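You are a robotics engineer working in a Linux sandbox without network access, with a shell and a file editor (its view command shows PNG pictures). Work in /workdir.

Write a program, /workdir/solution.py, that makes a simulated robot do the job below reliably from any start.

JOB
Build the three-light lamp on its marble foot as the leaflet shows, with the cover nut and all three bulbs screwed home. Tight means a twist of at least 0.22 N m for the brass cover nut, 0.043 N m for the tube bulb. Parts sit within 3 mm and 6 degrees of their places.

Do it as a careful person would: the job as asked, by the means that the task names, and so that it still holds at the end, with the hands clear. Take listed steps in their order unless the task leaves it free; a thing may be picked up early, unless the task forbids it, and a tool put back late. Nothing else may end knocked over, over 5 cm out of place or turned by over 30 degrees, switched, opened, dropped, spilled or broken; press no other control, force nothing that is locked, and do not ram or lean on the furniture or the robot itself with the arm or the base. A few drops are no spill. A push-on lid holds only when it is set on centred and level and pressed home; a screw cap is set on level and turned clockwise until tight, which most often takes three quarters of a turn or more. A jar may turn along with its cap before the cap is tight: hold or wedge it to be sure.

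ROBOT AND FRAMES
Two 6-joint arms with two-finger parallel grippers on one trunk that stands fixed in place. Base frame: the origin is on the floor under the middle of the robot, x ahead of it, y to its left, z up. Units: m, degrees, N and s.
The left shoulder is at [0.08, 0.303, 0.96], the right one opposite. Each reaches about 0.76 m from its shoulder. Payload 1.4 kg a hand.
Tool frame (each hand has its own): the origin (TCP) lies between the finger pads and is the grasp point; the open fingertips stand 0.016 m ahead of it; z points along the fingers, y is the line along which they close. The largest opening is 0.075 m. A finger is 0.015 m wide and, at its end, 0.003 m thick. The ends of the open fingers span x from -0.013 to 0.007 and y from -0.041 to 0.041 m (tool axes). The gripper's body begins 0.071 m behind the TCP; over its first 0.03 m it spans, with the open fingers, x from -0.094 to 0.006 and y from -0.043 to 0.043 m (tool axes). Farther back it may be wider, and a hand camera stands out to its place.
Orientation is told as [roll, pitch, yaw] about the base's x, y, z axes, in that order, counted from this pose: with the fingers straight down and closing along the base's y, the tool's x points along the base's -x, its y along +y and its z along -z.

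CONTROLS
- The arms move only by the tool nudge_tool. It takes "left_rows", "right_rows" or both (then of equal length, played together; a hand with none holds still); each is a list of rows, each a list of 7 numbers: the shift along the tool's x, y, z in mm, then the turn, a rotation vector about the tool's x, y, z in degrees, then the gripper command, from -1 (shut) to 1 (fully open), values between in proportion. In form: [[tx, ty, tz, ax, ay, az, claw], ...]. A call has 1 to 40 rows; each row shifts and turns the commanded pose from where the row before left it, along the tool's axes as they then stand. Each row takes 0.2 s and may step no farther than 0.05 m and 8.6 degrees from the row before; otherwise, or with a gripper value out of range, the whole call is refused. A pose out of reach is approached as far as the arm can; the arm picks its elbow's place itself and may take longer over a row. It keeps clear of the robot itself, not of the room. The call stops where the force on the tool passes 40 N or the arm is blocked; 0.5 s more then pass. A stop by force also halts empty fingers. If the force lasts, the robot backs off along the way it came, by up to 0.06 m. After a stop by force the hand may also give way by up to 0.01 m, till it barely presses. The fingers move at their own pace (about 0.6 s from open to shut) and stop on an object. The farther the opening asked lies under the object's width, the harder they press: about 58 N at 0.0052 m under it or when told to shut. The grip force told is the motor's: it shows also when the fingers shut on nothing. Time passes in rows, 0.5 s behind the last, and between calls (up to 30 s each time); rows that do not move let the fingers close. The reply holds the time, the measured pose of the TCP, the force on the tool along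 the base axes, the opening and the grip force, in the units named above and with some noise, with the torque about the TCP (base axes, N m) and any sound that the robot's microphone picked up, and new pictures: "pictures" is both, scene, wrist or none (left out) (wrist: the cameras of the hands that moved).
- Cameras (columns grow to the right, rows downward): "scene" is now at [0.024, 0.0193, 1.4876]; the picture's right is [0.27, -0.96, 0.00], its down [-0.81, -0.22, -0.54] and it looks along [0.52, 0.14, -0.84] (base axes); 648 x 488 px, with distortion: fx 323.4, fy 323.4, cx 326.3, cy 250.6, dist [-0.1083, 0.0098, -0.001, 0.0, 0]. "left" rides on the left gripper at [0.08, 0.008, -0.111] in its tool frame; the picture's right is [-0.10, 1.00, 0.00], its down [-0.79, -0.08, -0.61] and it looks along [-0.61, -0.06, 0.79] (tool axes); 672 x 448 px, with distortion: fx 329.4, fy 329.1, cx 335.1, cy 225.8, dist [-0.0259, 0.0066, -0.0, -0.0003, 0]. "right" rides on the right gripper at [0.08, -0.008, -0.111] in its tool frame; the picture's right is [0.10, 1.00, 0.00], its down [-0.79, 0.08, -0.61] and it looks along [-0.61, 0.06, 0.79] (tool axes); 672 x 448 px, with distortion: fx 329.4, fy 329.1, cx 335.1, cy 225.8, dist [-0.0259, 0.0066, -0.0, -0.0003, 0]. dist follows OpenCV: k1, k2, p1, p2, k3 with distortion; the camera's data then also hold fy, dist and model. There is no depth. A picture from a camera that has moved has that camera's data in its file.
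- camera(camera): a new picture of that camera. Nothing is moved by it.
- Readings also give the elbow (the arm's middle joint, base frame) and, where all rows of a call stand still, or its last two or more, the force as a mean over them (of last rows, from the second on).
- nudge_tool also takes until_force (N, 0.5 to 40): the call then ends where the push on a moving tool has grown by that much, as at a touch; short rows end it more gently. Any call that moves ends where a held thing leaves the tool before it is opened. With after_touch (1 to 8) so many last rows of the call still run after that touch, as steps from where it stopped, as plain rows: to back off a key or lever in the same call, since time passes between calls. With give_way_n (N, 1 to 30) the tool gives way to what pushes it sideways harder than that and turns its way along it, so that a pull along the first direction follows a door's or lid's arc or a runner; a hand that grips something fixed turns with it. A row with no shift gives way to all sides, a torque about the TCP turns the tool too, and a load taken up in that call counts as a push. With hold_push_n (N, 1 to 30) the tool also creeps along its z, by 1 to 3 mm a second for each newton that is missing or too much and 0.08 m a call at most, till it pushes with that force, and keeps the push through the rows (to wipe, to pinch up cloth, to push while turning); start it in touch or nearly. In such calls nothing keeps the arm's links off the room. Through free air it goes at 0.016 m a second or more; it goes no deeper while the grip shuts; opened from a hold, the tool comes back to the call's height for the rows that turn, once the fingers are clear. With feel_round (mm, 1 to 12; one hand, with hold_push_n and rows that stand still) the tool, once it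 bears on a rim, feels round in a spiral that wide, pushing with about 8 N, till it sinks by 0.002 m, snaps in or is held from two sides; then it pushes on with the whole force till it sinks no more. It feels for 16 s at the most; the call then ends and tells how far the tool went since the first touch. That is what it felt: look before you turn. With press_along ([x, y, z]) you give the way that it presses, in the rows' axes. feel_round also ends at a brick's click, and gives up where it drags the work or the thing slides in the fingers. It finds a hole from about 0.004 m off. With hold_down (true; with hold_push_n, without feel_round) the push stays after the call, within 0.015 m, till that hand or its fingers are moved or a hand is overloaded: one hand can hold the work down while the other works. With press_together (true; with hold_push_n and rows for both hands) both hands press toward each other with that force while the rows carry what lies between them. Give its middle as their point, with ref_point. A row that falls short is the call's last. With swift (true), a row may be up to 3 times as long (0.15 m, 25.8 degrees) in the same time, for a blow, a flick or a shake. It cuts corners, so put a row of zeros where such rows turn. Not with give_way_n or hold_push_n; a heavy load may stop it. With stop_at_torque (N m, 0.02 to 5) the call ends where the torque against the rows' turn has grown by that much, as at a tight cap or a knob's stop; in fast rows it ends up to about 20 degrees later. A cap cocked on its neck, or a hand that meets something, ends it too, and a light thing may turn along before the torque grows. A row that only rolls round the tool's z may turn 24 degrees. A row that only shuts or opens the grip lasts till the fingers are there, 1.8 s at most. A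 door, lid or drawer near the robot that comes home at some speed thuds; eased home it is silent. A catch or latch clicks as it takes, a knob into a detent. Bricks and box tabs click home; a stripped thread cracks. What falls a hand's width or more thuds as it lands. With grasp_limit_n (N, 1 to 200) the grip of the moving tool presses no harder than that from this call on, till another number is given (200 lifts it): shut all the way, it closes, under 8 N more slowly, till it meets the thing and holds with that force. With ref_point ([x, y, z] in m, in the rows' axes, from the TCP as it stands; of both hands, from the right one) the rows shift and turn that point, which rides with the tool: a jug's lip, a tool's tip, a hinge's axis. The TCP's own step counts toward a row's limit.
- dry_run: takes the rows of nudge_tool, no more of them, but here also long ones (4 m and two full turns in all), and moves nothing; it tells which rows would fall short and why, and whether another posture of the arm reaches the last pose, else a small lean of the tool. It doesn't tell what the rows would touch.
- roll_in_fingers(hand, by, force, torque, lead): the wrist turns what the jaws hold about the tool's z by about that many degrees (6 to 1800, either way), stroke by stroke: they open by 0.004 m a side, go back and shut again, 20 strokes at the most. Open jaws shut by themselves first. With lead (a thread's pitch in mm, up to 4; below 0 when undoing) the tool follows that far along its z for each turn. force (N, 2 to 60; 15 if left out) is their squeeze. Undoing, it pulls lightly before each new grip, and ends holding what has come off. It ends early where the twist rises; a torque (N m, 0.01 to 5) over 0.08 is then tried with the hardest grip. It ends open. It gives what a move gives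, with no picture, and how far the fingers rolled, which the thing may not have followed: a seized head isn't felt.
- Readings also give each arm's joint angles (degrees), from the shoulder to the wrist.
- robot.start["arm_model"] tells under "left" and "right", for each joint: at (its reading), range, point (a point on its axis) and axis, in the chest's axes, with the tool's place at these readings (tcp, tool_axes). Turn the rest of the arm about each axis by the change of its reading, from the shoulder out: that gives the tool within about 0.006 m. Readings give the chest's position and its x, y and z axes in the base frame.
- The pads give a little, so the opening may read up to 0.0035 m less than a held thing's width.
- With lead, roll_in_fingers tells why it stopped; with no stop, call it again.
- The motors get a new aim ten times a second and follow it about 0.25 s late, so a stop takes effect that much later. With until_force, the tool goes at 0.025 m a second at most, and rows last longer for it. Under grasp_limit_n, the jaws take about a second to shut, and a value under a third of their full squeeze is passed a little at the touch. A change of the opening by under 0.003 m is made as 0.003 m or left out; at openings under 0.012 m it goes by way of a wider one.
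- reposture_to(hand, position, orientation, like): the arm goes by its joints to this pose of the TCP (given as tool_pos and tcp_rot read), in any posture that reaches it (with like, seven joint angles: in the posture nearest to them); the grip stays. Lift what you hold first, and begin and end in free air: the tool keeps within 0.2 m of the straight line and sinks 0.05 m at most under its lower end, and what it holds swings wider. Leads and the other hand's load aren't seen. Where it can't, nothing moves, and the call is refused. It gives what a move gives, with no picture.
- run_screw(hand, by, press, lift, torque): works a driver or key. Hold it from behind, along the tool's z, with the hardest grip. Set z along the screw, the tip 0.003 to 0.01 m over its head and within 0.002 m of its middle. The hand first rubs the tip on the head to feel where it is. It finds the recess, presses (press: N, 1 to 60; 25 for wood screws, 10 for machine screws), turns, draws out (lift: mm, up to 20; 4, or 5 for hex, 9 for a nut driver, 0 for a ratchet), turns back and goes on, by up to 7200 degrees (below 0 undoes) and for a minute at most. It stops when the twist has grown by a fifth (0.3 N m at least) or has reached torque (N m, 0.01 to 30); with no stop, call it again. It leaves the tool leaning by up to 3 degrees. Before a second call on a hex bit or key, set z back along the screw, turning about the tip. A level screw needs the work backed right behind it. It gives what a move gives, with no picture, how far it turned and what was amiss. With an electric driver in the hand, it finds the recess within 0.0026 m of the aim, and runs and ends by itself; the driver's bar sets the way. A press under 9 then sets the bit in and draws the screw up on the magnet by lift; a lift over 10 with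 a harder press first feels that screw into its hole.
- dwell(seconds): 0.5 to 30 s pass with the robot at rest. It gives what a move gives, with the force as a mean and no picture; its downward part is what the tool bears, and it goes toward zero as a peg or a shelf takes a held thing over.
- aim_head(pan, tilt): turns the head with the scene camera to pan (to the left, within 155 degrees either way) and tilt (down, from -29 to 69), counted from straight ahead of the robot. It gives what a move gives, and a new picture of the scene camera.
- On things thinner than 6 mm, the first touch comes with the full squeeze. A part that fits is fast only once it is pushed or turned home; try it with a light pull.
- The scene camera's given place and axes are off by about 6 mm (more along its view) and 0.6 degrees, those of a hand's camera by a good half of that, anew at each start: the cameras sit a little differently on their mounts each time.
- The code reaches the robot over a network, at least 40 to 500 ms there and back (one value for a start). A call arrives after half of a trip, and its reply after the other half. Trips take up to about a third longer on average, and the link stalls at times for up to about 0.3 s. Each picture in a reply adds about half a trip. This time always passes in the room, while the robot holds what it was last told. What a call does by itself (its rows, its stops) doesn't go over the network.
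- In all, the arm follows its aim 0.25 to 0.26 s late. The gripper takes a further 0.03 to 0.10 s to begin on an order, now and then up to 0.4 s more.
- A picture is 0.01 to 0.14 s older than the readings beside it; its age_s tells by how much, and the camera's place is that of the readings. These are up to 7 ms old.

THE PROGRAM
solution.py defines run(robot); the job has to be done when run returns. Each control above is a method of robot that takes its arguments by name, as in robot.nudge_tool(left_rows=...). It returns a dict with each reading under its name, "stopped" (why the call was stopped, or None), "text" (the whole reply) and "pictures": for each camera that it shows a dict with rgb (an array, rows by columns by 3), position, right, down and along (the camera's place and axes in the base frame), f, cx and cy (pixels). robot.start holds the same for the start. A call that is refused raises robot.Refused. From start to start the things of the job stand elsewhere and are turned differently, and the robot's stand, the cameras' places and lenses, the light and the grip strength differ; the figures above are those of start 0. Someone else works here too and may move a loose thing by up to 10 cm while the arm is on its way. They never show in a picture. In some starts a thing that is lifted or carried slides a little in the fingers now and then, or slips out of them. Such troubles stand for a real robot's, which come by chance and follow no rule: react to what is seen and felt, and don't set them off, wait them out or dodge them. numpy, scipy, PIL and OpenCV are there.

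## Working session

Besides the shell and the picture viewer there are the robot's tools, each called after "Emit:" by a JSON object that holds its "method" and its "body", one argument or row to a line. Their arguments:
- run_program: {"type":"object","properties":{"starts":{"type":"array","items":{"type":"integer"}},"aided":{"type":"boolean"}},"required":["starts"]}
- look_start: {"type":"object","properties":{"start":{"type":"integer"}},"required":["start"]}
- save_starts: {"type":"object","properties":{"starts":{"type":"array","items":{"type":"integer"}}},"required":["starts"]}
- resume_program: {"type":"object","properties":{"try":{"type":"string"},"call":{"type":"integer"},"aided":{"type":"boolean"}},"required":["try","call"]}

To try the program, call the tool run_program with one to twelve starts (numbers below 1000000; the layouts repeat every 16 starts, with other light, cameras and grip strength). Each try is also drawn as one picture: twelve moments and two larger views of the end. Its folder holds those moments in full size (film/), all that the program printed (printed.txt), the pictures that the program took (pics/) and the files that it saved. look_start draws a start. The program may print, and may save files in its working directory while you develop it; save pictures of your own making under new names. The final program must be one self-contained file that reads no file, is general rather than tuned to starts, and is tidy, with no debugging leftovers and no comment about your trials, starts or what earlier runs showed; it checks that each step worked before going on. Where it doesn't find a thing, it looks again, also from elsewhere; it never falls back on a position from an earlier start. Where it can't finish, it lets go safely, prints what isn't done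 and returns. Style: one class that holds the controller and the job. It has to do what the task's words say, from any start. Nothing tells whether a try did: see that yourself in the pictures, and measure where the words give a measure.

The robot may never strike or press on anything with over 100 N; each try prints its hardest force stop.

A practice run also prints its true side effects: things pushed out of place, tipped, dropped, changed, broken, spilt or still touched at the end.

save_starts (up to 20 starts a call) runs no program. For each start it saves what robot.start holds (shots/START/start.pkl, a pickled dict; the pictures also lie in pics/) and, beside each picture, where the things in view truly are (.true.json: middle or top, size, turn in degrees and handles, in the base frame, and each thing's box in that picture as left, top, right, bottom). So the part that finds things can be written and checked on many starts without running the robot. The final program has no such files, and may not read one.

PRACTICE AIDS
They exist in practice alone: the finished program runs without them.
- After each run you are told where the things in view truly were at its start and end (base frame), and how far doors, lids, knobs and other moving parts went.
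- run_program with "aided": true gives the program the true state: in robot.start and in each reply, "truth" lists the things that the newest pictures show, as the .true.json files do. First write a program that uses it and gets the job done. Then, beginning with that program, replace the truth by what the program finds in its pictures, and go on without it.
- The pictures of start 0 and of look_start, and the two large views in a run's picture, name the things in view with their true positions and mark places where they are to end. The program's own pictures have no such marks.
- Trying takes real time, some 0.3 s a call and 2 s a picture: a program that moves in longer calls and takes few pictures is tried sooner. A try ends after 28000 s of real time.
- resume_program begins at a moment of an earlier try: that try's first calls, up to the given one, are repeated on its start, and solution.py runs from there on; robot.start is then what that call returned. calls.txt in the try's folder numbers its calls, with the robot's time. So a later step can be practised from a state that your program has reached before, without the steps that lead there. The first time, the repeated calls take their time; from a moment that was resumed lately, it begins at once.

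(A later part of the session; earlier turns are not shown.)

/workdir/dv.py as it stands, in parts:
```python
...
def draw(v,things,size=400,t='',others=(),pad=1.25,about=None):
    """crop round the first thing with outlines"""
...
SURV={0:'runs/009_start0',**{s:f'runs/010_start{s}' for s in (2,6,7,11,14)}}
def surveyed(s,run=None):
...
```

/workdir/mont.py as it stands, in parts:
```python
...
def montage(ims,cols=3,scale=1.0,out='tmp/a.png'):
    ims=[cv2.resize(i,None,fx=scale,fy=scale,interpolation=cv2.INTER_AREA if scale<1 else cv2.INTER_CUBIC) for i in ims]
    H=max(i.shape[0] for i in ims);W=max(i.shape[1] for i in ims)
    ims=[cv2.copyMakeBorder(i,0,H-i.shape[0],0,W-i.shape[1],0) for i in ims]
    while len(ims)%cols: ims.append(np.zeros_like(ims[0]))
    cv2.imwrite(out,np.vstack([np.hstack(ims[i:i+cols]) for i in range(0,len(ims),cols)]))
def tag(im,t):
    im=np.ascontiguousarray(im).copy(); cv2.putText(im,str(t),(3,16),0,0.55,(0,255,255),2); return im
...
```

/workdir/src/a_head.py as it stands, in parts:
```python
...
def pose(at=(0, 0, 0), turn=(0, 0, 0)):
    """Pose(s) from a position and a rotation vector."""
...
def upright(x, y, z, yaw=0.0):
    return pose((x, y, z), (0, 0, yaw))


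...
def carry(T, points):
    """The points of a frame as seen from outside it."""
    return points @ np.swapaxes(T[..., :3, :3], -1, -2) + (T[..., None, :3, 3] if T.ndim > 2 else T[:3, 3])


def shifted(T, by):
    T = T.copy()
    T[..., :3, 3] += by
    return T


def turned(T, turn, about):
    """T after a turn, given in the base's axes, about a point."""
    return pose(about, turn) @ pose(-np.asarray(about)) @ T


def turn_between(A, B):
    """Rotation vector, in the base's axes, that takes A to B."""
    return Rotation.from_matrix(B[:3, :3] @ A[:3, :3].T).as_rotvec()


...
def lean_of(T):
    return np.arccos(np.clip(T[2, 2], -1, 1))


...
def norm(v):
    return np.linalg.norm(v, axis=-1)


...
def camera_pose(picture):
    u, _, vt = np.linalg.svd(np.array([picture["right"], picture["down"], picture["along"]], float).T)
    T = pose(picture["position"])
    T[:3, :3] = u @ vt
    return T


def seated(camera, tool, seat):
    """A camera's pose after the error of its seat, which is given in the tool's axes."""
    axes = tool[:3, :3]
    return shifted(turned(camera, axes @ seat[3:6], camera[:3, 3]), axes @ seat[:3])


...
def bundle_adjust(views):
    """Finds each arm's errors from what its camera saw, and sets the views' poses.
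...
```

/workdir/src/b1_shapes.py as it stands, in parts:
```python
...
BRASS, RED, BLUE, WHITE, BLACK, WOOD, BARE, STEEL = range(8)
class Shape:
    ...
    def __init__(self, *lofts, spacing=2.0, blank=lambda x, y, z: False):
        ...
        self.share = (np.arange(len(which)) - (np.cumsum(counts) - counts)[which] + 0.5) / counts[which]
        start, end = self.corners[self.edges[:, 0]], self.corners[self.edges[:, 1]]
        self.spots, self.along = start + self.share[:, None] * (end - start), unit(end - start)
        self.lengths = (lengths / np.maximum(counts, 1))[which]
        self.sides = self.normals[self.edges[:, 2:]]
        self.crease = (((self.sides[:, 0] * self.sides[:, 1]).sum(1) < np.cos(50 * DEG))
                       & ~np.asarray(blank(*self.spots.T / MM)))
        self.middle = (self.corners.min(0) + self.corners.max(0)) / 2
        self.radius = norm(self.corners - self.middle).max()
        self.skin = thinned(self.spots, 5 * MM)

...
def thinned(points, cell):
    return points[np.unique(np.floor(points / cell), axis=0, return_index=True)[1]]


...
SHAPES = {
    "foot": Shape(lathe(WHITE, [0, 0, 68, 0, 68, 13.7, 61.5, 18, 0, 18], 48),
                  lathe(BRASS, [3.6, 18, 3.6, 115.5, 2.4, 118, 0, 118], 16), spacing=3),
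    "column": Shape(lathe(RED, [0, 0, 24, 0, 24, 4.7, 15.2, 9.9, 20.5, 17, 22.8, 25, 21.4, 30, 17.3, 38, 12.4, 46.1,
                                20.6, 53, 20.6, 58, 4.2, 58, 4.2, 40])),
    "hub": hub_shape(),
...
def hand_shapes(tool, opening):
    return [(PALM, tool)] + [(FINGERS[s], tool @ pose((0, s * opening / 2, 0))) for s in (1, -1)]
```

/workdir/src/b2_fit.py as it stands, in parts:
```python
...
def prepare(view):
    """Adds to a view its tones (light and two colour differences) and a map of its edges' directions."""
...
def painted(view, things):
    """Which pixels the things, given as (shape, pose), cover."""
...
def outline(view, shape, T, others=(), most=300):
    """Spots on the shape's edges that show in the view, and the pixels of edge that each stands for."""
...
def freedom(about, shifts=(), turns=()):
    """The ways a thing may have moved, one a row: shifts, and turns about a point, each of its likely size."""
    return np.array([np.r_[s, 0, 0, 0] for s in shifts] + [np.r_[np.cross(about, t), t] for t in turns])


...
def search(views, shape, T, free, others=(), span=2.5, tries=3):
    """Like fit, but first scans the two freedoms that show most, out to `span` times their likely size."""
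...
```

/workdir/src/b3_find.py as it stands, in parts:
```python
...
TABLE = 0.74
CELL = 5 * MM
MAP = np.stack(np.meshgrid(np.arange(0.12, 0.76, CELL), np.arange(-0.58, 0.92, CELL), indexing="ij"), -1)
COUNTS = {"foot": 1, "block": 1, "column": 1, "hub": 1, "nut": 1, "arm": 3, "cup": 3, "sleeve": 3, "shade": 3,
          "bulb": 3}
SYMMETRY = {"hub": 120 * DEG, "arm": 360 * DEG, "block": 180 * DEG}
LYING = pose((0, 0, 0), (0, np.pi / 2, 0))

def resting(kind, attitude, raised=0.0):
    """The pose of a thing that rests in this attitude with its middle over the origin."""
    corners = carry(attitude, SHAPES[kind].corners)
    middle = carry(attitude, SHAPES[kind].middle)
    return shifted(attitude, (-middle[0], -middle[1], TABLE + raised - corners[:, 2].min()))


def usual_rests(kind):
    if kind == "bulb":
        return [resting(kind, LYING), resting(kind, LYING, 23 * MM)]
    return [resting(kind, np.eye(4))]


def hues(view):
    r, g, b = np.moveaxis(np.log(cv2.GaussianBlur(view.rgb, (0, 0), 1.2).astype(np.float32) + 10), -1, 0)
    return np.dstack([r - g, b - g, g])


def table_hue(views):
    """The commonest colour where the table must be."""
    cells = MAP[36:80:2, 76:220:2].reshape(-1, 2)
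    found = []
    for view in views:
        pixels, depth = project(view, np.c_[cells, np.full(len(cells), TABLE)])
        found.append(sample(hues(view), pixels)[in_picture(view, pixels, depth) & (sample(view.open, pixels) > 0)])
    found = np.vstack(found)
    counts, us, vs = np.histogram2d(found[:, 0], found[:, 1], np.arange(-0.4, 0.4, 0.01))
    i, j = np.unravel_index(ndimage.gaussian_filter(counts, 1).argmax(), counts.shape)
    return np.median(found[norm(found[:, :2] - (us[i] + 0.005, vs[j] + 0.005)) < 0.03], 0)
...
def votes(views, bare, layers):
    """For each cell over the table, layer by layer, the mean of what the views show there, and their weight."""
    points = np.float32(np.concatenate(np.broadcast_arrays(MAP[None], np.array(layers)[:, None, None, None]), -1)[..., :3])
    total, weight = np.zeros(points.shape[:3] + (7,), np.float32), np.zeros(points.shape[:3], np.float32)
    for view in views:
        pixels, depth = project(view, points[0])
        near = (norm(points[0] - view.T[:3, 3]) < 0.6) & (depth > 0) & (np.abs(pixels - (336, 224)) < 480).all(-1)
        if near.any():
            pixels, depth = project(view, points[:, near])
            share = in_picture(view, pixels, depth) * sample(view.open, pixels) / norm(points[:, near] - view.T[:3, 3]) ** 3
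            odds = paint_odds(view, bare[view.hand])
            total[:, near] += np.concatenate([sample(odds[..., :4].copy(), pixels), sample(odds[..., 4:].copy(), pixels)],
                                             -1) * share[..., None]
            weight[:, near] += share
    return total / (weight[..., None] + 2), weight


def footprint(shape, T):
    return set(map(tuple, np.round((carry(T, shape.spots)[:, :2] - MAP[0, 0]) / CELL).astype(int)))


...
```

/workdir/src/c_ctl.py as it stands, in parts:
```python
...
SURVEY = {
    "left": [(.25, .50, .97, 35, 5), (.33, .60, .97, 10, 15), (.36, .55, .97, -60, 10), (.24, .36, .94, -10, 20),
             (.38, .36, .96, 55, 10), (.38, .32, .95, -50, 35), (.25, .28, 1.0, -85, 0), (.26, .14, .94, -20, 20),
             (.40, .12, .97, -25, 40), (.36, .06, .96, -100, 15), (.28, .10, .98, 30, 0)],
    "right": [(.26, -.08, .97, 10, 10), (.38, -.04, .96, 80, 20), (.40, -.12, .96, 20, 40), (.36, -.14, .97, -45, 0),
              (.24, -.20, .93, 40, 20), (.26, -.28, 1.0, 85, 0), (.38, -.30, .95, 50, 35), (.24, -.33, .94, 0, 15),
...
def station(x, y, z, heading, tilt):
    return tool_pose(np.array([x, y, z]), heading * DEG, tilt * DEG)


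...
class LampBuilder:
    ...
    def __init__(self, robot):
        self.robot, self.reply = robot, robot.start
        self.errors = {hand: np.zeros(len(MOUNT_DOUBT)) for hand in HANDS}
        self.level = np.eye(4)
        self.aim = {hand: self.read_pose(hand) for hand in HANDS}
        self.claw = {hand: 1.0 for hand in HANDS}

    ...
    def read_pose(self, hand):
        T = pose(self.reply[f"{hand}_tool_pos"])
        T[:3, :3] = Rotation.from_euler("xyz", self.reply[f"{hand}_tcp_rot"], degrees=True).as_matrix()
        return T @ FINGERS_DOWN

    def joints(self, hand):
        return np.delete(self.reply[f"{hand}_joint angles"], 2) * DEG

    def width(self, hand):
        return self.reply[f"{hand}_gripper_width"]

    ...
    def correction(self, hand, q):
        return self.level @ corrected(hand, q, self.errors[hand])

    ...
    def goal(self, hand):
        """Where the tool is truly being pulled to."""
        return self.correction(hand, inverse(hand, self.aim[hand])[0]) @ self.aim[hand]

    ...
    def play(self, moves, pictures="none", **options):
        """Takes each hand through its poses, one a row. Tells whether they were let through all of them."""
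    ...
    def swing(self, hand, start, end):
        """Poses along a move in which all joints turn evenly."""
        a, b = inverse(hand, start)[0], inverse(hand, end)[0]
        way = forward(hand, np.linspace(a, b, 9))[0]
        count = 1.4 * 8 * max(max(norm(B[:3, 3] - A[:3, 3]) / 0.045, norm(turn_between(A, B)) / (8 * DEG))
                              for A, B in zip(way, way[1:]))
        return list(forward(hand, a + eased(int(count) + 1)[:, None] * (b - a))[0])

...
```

View /workdir/tmp/a.png

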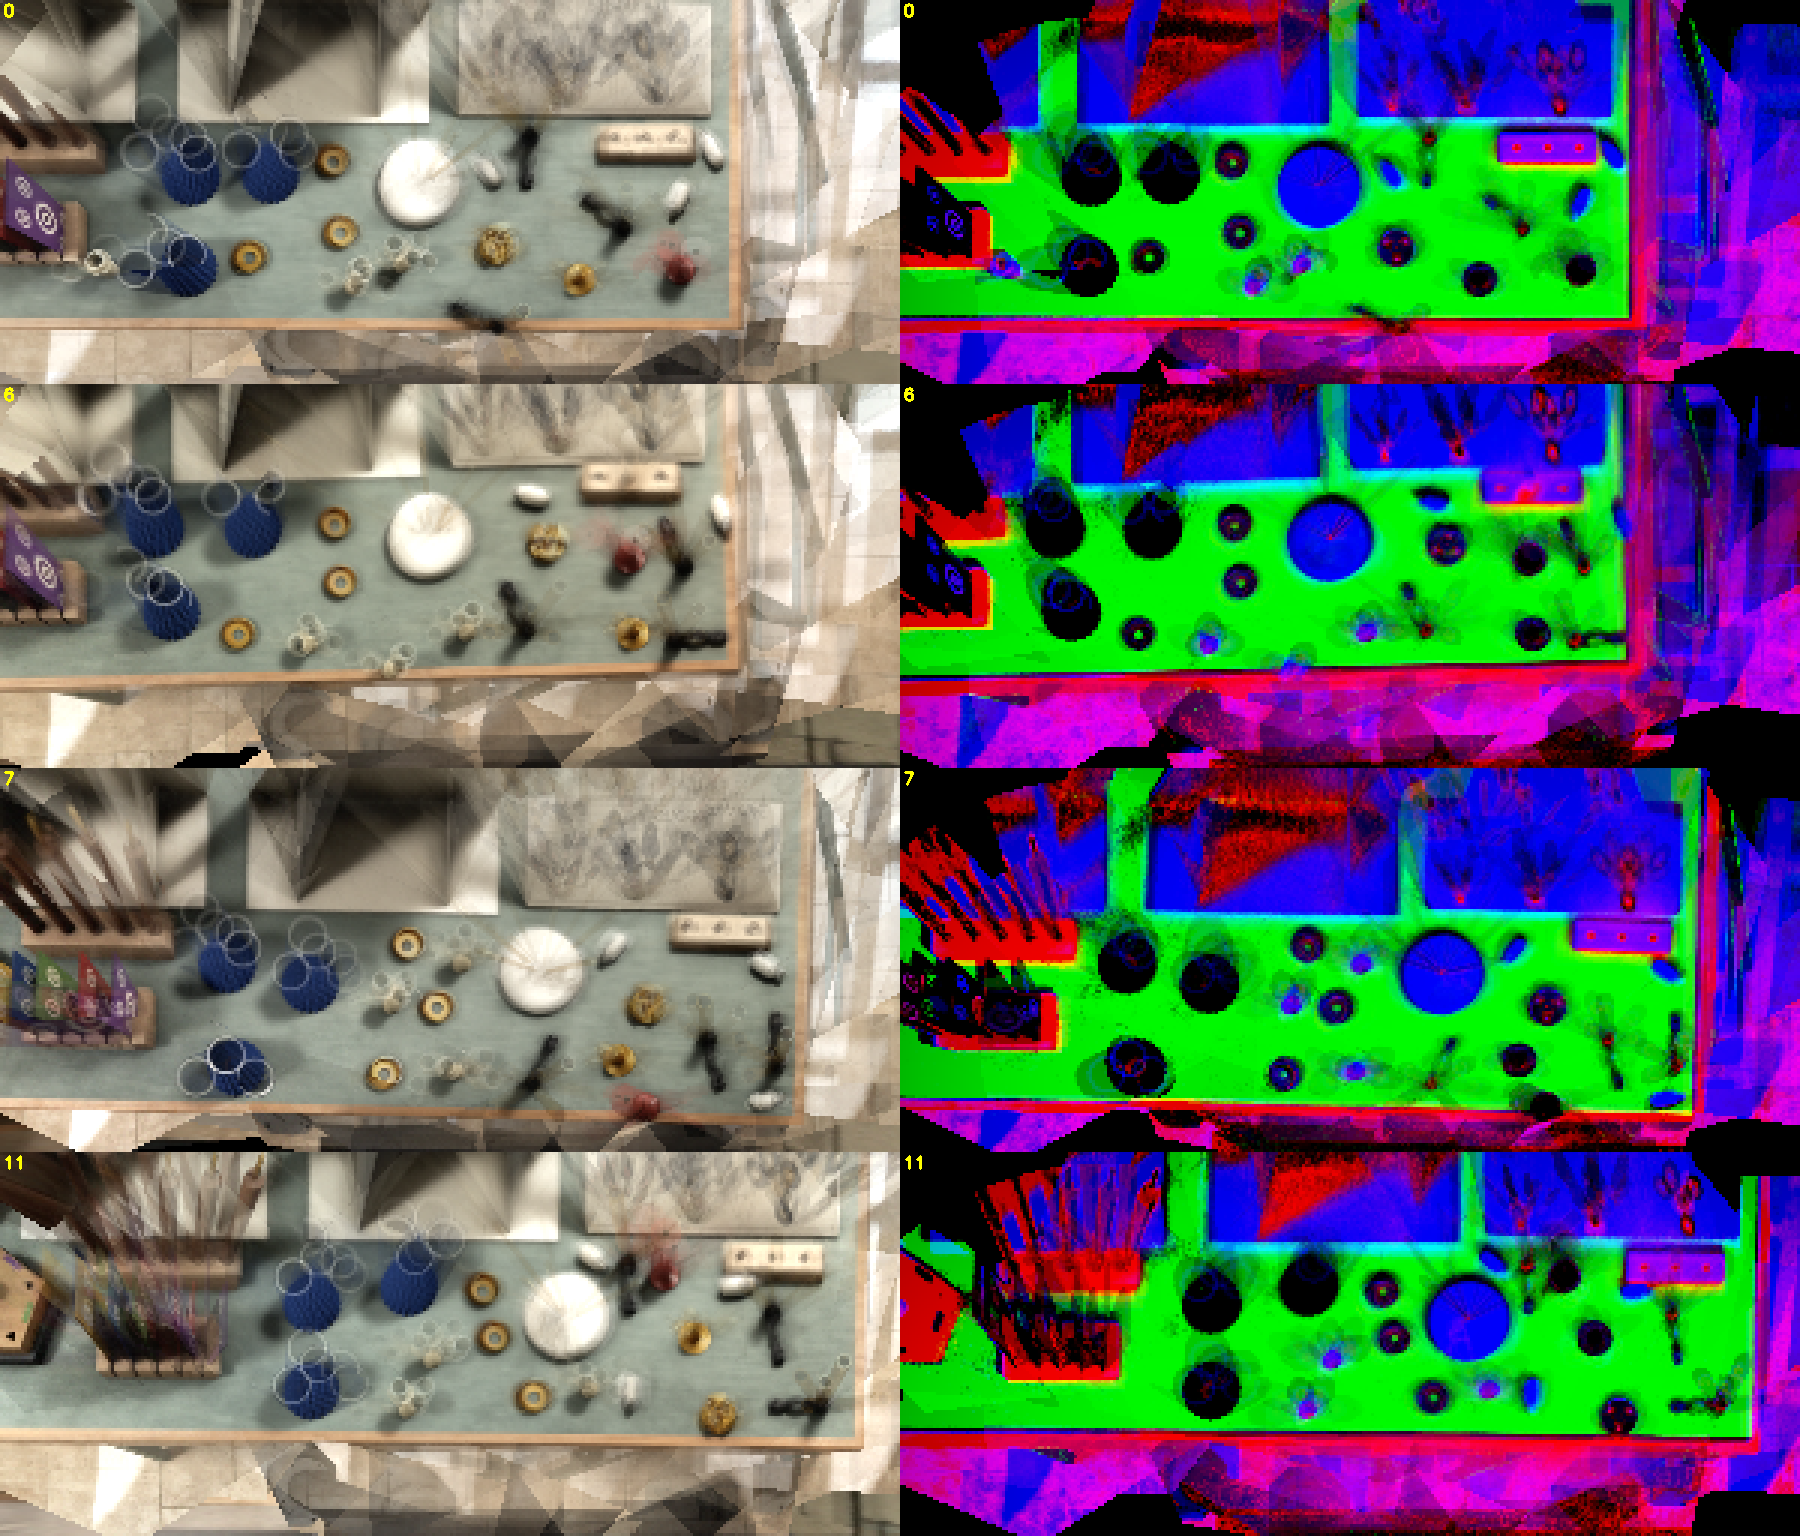

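```bash
cd /workdir && python - <<'E'
s=open('src/b3_find.py').read()
a=s.index('def resting(');b=s.index('def hues(')
s=s[:a]+'''def resting(kind, attitude, raised=0.0):
    """The pose of a thing that rests in this attitude with its middle over the origin."""
    corners = carry(attitude, SHAPES[kind].corners)
    middle = carry(attitude, SHAPES[kind].middle)
    return shifted(attitude, (-middle[0], -middle[1], TABLE + raised - corners[:, 2].min()))


def usual_rests(kind):
    """Things stand upright; a bulb lies, or stands in a hole of the block."""
    if kind == "bulb":
        return [resting(kind, LYING), resting(kind, np.eye(4), 4 * MM)]
    return [resting(kind, np.eye(4))]


def all_rests(kind):
    """Also the attitudes in which a thing may lie after a fall: those that keep its weight lowest."""
    if kind in ("bulb", "foot", "block"):
        return usual_rests(kind)
    shape = SHAPES[kind]
    pitch, spin = np.meshgrid(np.arange(30, 181, 2), np.arange(0, 360, 6) if kind == "arm" else [0], indexing="ij")
    attitudes = pose(turn=np.multiply.outer(pitch * DEG, (0, 1, 0))) @ pose(turn=np.multiply.outer(spin * DEG, UP))
    height = -(attitudes[..., 2, :3] @ (shape.corners - shape.centre).T).min(-1)
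    low = np.argwhere(height == ndimage.minimum_filter(height, (21, 9), mode=("nearest", "wrap")))
    return usual_rests(kind) + [resting(kind, attitudes[i, j]) for i, j in low
                                if i > 0 and (pitch[i, j] < 180 or kind != "arm")]


'''+s[b:]
a=s.index('def footprint(')
s=s[:a]+'''def bare_table(views, bare):
    """The cells of the map in which the table's top shows."""
    labels = ndimage.label(ndimage.binary_opening(votes(views, bare, [TABLE])[0, ..., BARE] > 0.4))[0]
    return labels == 1 + np.bincount(labels[labels > 0], minlength=2)[1:].argmax()


def distance_to(cells):
    return ndimage.distance_transform_edt(~cells) * CELL


def footprint(shape, T):
    """The cells of the map that a thing covers."""
    cells = np.zeros(MAP.shape[:2], np.uint8)
    for facet in np.int32(np.round((carry(T, shape.facets)[..., 1::-1] - MAP[0, 0, ::-1]) / CELL)):
        cv2.fillConvexPoly(cells, facet, 1)
    return cells > 0


def colour_guesses(volume, region, kind, rest, most):
    """The poses at which a thing best suits the colours seen, and stands out from what is round it."""
    shape = SHAPES[kind]
    shown = shape.areas * (shape.paints != STEEL)
    picks = np.searchsorted(np.cumsum(shown), (np.arange(40) + 0.5) / 40 * shown.sum())
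    depth = np.resize([0.2, 0.8, 0.5], 40)[:, None]
    probes = depth * shape.facets[picks, :2].mean(1) + (1 - depth) * shape.facets[picks, 2:].mean(1)
    shell = probes + 11 * MM * shape.normals[picks]
    outside = cKDTree(shape.spots).query(shell)[0] > 8 * MM
    turn = SYMMETRY.get(kind, 0) * (kind != "hub") if abs(rest[2, 2]) > 0.99 else 2 * np.pi
    poses = pose(turn=np.outer(np.arange(0, max(turn, 1e-6), 10 * DEG), UP)) @ rest

    def mean(points, paints):
        cells = np.round((points - (0, 0, TABLE + CELL / 2)) / CELL).astype(int)
        found = [volume[paint, min(max(k, 0), volume.shape[1] - 1), 24 + i:, 24 + j:][:MAP.shape[0], :MAP.shape[1]]
                 for (i, j, k), paint in zip(cells, paints) if k >= -1]
        return sum(found) / len(found)

    merit = region * np.array([mean(carry(T, probes - 2 * MM * shape.normals[picks]), shape.paints[picks])
                               - 0.9 * mean(carry(T, shell[outside]), shape.paints[picks][outside]) for T in poses])
    peaks = np.argwhere((merit == ndimage.maximum_filter(merit, (9, 5, 5), mode="wrap")) & (merit > 0.1))
    peaks = sorted(map(tuple, peaks), key=lambda peak: -merit[peak])[:most]
    return [(shifted(poses[k], (*MAP[i, j], 0)), merit[k, i, j]) for k, i, j in peaks]


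def best_views(views, shape, T, count, others=()):
    near = sorted(views, key=lambda view: norm(view.T[:3, 3] - T[:3, 3]))[:3 * count]
    return sorted(near, key=lambda view: -outline(view, shape, T, others, 40).weights.sum())[:count]


def is_round(kind, T):
    """Whether a thing looks the same however it is turned about the vertical."""
    return kind not in SYMMETRY and abs(T[2, 2]) > 0.98


def locate(views, kind, T, shift, others=(), lift=1.5 * MM, any_yaw=False):
    """Fits a thing that rests near T."""
    shape = SHAPES[kind]
    middle = carry(T, shape.middle)
    free = freedom(middle, np.diag([shift, shift, lift]), [] if is_round(kind, T) else [6 * DEG * UP])
    yaws = {"hub": np.arange(0, 120, 15), "bulb": [0, 180]}.get(kind, [0]) if any_yaw and not is_round(kind, T) else [0]
    return max((search(views, shape, turned(T, yaw * DEG * UP, middle), free, others, tries=1 + 2 * (len(yaws) < 3))
                for yaw in yaws), key=lambda found: found.share)


def find_things(views, bare, region, wanted, known, rests):
    """Finds up to the wanted number of each kind in a region of the map, away from the known (shape, pose) pairs."""
    volume = np.moveaxis(votes(views, bare, TABLE + CELL * (np.arange(16) + 0.5)), -1, 0)
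    taken = [footprint(shape, T) for shape, T in known
             if shape is not SHAPES["block"] and carry(T, shape.corners)[:, 2].min() < TABLE + 0.01]
    region = region & ~np.any([np.zeros_like(region), *taken], 0)
    volume = np.pad(volume, ((0, 0), (0, 0), (24, 24), (24, 24)))
    guesses = []
    for kind, count in wanted.items():
        for rest in rests(kind):
            for T, colour in colour_guesses(volume, region, kind, rest, 3 * count + 3):
                found = locate(best_views(views, SHAPES[kind], T, 3, known), kind, T, 3 * MM, known, any_yaw=True)
                guesses.append(Record(kind=kind, T=found.T, share=found.share, colour=colour,
                                      merit=(found.share + 0.5 * colour) * min(1, found.length / 150)))
    things = []
    for guess in sorted(guesses, key=lambda g: -g.merit):
        if guess.merit > 0.55 and sum(t.kind == guess.kind for t in things) < wanted[guess.kind]:
            cells = footprint(SHAPES[guess.kind], guess.T)
            if guess.kind == "block" or all((cells & c).sum() <= 0.25 * min(cells.sum(), c.sum()) for c in taken):
                things.append(guess)
                taken += [cells] * (guess.kind != "block")
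    return things, guesses


def levelling(things):
    """The move that takes the plane on which the things stand to the table's height."""
    feet = np.array([t.T[:3, 3] for t in things if t.kind != "bulb"]) - (0.4, 0.2, TABLE)
    rates, weights = np.c_[np.ones(len(feet)), feet[:, :2]], np.ones(len(feet))
    for _ in range(5):
        plane = np.linalg.solve(rates.T @ (weights[:, None] * rates) + np.diag([0.01, 0.005, 0.005]),
                                rates.T @ (weights * feet[:, 2]))
        weights = 1 / (1 + ((rates @ plane - feet[:, 2]) / MM) ** 2)
    return turned(pose((0, 0, -plane[0])), (-plane[2], plane[1], 0), (0.4, 0.2, TABLE))


def clutter(free):
    """Points on all that may stand where the table doesn't show: the farther in, the higher it may be."""
    cells = np.argwhere(free)[:, ::-1]
    room = np.zeros(free.shape, np.uint8)
    cv2.fillConvexPoly(room, cv2.convexHull(np.int32(np.vstack([cells, cells + (12, 80)]))), 1)
    depth = np.minimum(distance_to(free), distance_to(room == 0) - 2 * CELL)
    height = np.clip(3 * depth + 40 * depth ** 2, 0, 0.3) * (depth > 0)
    levels = np.arange(CELL, 0.3, CELL)
    solid = height[..., None] >= levels
    i, j, k = np.nonzero(solid & ~ndimage.binary_erosion(np.pad(solid, ((0, 0), (0, 0), (0, 1))), border_value=1)[..., :-1])
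    return thinned(np.c_[MAP[i, j], TABLE + levels[k]], 8 * MM)
'''
s=s.replace('''the mean of what the views show there, and their weight."""''','''the mean of what the views show there."""''').replace('return total / (weight[..., None] + 2), weight','return total / (weight[..., None] + 2)')
open('src/b3_find.py','w').write(s)
s=open('src/b1_shapes.py').read()
s=s.replace('''        self.radius = norm(''','''        self.centre = self.areas @ self.facets.mean(1) / self.areas.sum()
        self.radius = norm(''')
open('src/b1_shapes.py','w').write(s)
E
cat > src/d_look.py <<'E'

    # ------------------------------------------------------------ looking

    def view(self, hand):
        picture = self.reply["pictures"][hand]
        view = Record(hand=hand, rgb=picture["rgb"], given=camera_pose(picture), dist=np.array(picture["dist"], float),
                      K=np.array([[picture["f"], 0, picture["cx"]], [0, picture["fy"], picture["cy"]], [0, 0, 1]]),
                      q=self.joints(hand), read=self.read_pose(hand), widths={h: self.width(h) for h in HANDS},
                      readings={h: (self.joints(h), self.read_pose(h)) for h in HANDS})
        return prepare(self.placed(view))

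    def placed(self, view, T=None):
        """Sets where a view's camera and the hands were."""
        tools = {hand: self.correction(hand, q) @ read for hand, (q, read) in view.readings.items()}
        tool = tools[view.hand]
        view.T = seated(tool @ inv(view.read) @ view.given, tool, self.errors[view.hand][6:12]) if T is None else T
        view.hands = [shape for hand in HANDS for shape in hand_shapes(tools[hand], view.widths[hand])]
        view.open = 1 - painted(view, view.hands)
        return view

    def look_round(self):
        """Takes both cameras over the empty-handed round of stations."""
        views = []
        for stations in zip(*SURVEY.values()):
            ways = {hand: self.swing(hand, self.goal(hand), station(*s)) for hand, s in zip(SURVEY, stations)}
            self.play({hand: way + way[-1:] * 2 for hand, way in ways.items()}, pictures="wrist")
            views += [self.view(hand) for hand in HANDS]
        return views

    def shapes(self, *but):
        return [(SHAPES[part.kind], part.T) for part in self.parts if not any(part is b for b in but)]

    def missing(self):
        counts = {kind: count - sum(part.kind == kind for part in self.parts) for kind, count in COUNTS.items()}
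        return {kind: count for kind, count in counts.items() if count}

    def add_missing(self, views, region, rests):
        things, self.guesses = find_things(views, self.bare, region, self.missing(), self.shapes(), rests)
        self.parts += [Record(kind=thing.kind, T=thing.T, hand=None, place=None, share=thing.share) for thing in things]

    def refit(self, views, lift):
        for part in self.parts:
            others = self.shapes(part)
            found = locate(best_views(views, SHAPES[part.kind], part.T, 4, others), part.kind, part.T, 2 * MM, others, lift)
            part.T, part.share = found.T, found.share

    def survey(self):
        """Learns the arms' errors, finds the things, and maps the table."""
        views = self.look_round()
        self.errors = bundle_adjust(views)[0]
        self.map_table(views)

    def map_table(self, views):
        self.bare = {hand: table_hue([view for view in views if view.hand == hand]) for hand in HANDS}
        self.free = bare_table(views, self.bare)
        self.region = distance_to(ndimage.binary_fill_holes(distance_to(self.free) < 0.02)) < 0.02
        self.add_missing(views, self.region, usual_rests)
        self.refit(views, 3 * MM)
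        self.level = levelling(self.parts)
        for view in views:
            self.placed(view, self.level @ view.T)
        for part in self.parts:
            part.T = shifted(upright(*part.T[:3, 3]) @ upright(*-part.T[:3, 3]) @ part.T,
                             carry(self.level, part.T[:3, 3]) - part.T[:3, 3])
        if self.missing():
            self.add_missing(views, self.region, usual_rests)
        self.refit(views, MM)
        covered = np.any([footprint(*thing) for thing in self.shapes()], 0)
        free = bare_table(views, self.bare) | (distance_to(covered) < 0.012)
        holes = ndimage.label(~free)[0]
        self.free = free | (np.bincount(holes.ravel()) < 100)[holes]
        self.clutter = clutter(self.free)
E
sed -i 's/        self.claw = {hand: 1.0 for hand in HANDS}/&\n        self.parts = []/' src/c_ctl.py
cat > tmp/d1.py <<'E'
import sys;sys.path.insert(0,'/workdir')
from dv import *
def topview(b,sc=3):
    im=np.zeros(MAP.shape[:2]+(3,),np.uint8);im[b.free]=(70,110,70)
    c=np.round((b.clutter[:,:2]-MAP[0,0])/CELL).astype(int)
    for (i,j),z in sorted(zip(map(tuple,c),b.clutter[:,2]),key=lambda a:a[1]): im[i,j]=(0,int((z-TABLE)*800),200)
    im=cv2.resize(im,None,fx=sc,fy=sc,interpolation=0)
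    col=dict(foot=(230,230,230),column=(0,0,220),hub=(0,160,220),arm=(20,20,20),nut=(0,220,220),cup=(0,110,170),sleeve=(200,255,255),shade=(220,80,0),bulb=(255,200,255),block=(120,160,200))
    for p in sorted(b.parts,key=lambda p:p.kind!='block'):
        cv2.fillConvexPoly(im,cv2.convexHull(np.int32(((carry(p.T,SHAPES[p.kind].corners)[:,:2]-MAP[0,0])/CELL+.5)*sc)[:,::-1]),col[p.kind])
    return im[::-1,::-1]
if __name__=='__main__':
  ims=[];cr=[]
  for s in map(int,sys.argv[1:]):
    b,V,X=surveyed(s);t=time.time();b.map_table(V)
    print(s,'t',round(time.time()-t,1),b.missing(),'level',turn_between(np.eye(4),b.level)/DEG,len(b.clutter),' '.join(f"{p.kind[:3]}{p.share:.2f}/{(carry(p.T,SHAPES[p.kind].corners)[:,2].min()-TABLE)*1000:.1f}" for p in b.parts))
    b.robot=None;b.reply={k:v for k,v in b.reply.items() if k!='pictures'};pickle.dump(b.__dict__,open(SURV[s]+'/state.pkl','wb'))
    ims.append(tag(topview(b),s))
    for g in b.parts:
        if g.kind in('bulb','block'): v=best_views(V,SHAPES[g.kind],g.T,1,b.shapes(g))[0];cr.append(draw(v,[(SHAPES[g.kind],g.T)],225,f'{s} {g.share:.2f}',b.shapes(g)))
  montage(ims,2);montage(cr,8,out='tmp/b.png');a,c=cv2.imread('tmp/a.png'),cv2.imread('tmp/b.png');cv2.imwrite('tmp/a.png',np.vstack([a,c[:,:a.shape[1]]]))
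E
python tmp/d1.py 0 2 6 7 11 14; python - <<'E'
from dv import *
for k in SHAPES: print(k,[(round(lean_of(T)/DEG),round(np.arctan2(T[2,1],-T[2,0])/DEG)) for T in all_rests(k)])
E
```

```text
0 t 14.1 {'block': 1} level [ 0.03 -0.63  0.  ] 14292 cup0.84/-1.6 cup0.86/0.2 foo0.89/1.3 bul0.71/-2.4 bul0.71/-1.2 col0.81/-0.4 sle0.78/0.4 sle0.78/0.1 nut0.81/-1.0 sha0.78/-0.2 sle0.78/0.9 cup0.79/0.9 sha0.78/-0.1 sha0.79/-0.6 arm0.71/-0.6 hub0.69/0.5 arm0.70/-0.6 bul0.70/-1.4 arm0.53/1.0
2 t 13.8 {'block': 1} level [-0.16 -0.65  0.  ] 11333 foo0.88/0.9 cup0.85/-0.0 bul0.76/0.1 sle0.77/-1.6 nut0.80/-0.8 cup0.87/-1.2 sle0.76/0.1 sle0.75/-0.4 col0.79/-0.9 bul0.72/-1.4 sha0.73/0.7 cup0.86/-0.7 arm0.72/1.7 hub0.71/1.1 arm0.67/-0.1 sha0.71/-0.3 bul0.50/5.2 arm0.72/0.1 sha0.61/3.1
6 t 13.4 {'block': 1} level [-0.12 -0.9   0.  ] 11909 cup0.77/-1.4 nut0.82/-0.6 foo0.86/0.7 bul0.71/-1.3 cup0.79/-0.4 arm0.74/0.4 col0.73/-1.6 sha0.74/-0.0 sle0.65/0.3 sle0.69/0.1 cup0.79/-0.7 sha0.69/-1.1 arm0.63/0.6 sle0.66/1.0 bul0.37/0.8 bul0.68/-2.3 sha0.65/-0.9 arm0.52/-0.3 hub0.65/0.3
7 t 13.6 {'block': 1, 'shade': 1} level [ 0.24 -0.78  0.  ] 16623 bul0.82/-0.9 nut0.87/-0.2 col0.66/1.9 foo0.85/0.9 cup0.78/0.0 bul0.67/-2.0 arm0.75/-0.2 cup0.81/-0.5 cup0.80/-1.2 arm0.72/0.8 sle0.68/0.5 sle0.66/-0.0 hub0.69/-0.4 arm0.71/-0.9 sle0.67/-0.1 sha0.73/-1.7 bul0.50/-2.8 sha0.68/0.5
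11 t 13.9 {'block': 1} level [ 0.05 -0.85  0.  ] 14050 bul0.71/-0.2 cup0.80/1.3 foo0.83/1.0 cup0.78/0.3 nut0.72/-1.6 bul0.68/-1.5 sle0.72/0.7 sle0.68/-0.4 hub0.69/-0.1 sha0.72/-1.3 sle0.70/-0.3 cup0.75/-0.3 sha0.69/-0.2 col0.67/-1.6 arm0.60/-0.9 sha0.73/-1.1 bul0.36/3.8 arm0.61/0.0 arm0.63/-0.1
14 t 13.6 {'block': 1} level [-0.24 -0.78  0.  ] 14438 bul0.74/-0.5 bul0.78/-1.5 cup0.86/-0.3 cup0.86/-0.1 sle0.79/0.5 bul0.78/-0.8 foo0.87/1.8 cup0.86/-0.1 nut0.83/-1.4 col0.82/-0.6 sle0.77/0.8 sle0.77/-0.6 arm0.78/0.4 sha0.74/-2.5 sha0.79/-1.9 sha0.76/0.6 hub0.69/0.1 arm0.75/1.0 arm0.53/0.5
foot [(0, 180)]
column [(0, 180), (94, 0), (180, 0)]
hub [(0, 180), (180, 0)]
arm [(0, 180), (96, 96), (96, -96)]
nut [(0, 180), (114, 0)]
cup [(0, 180), (180, 0)]
sleeve [(0, 180), (82, 0), (180, 0)]
bulb [(90, 0), (0, 180)]
shade [(0, 180), (106, 0), (180, 0)]
block [(0, 180)]
```

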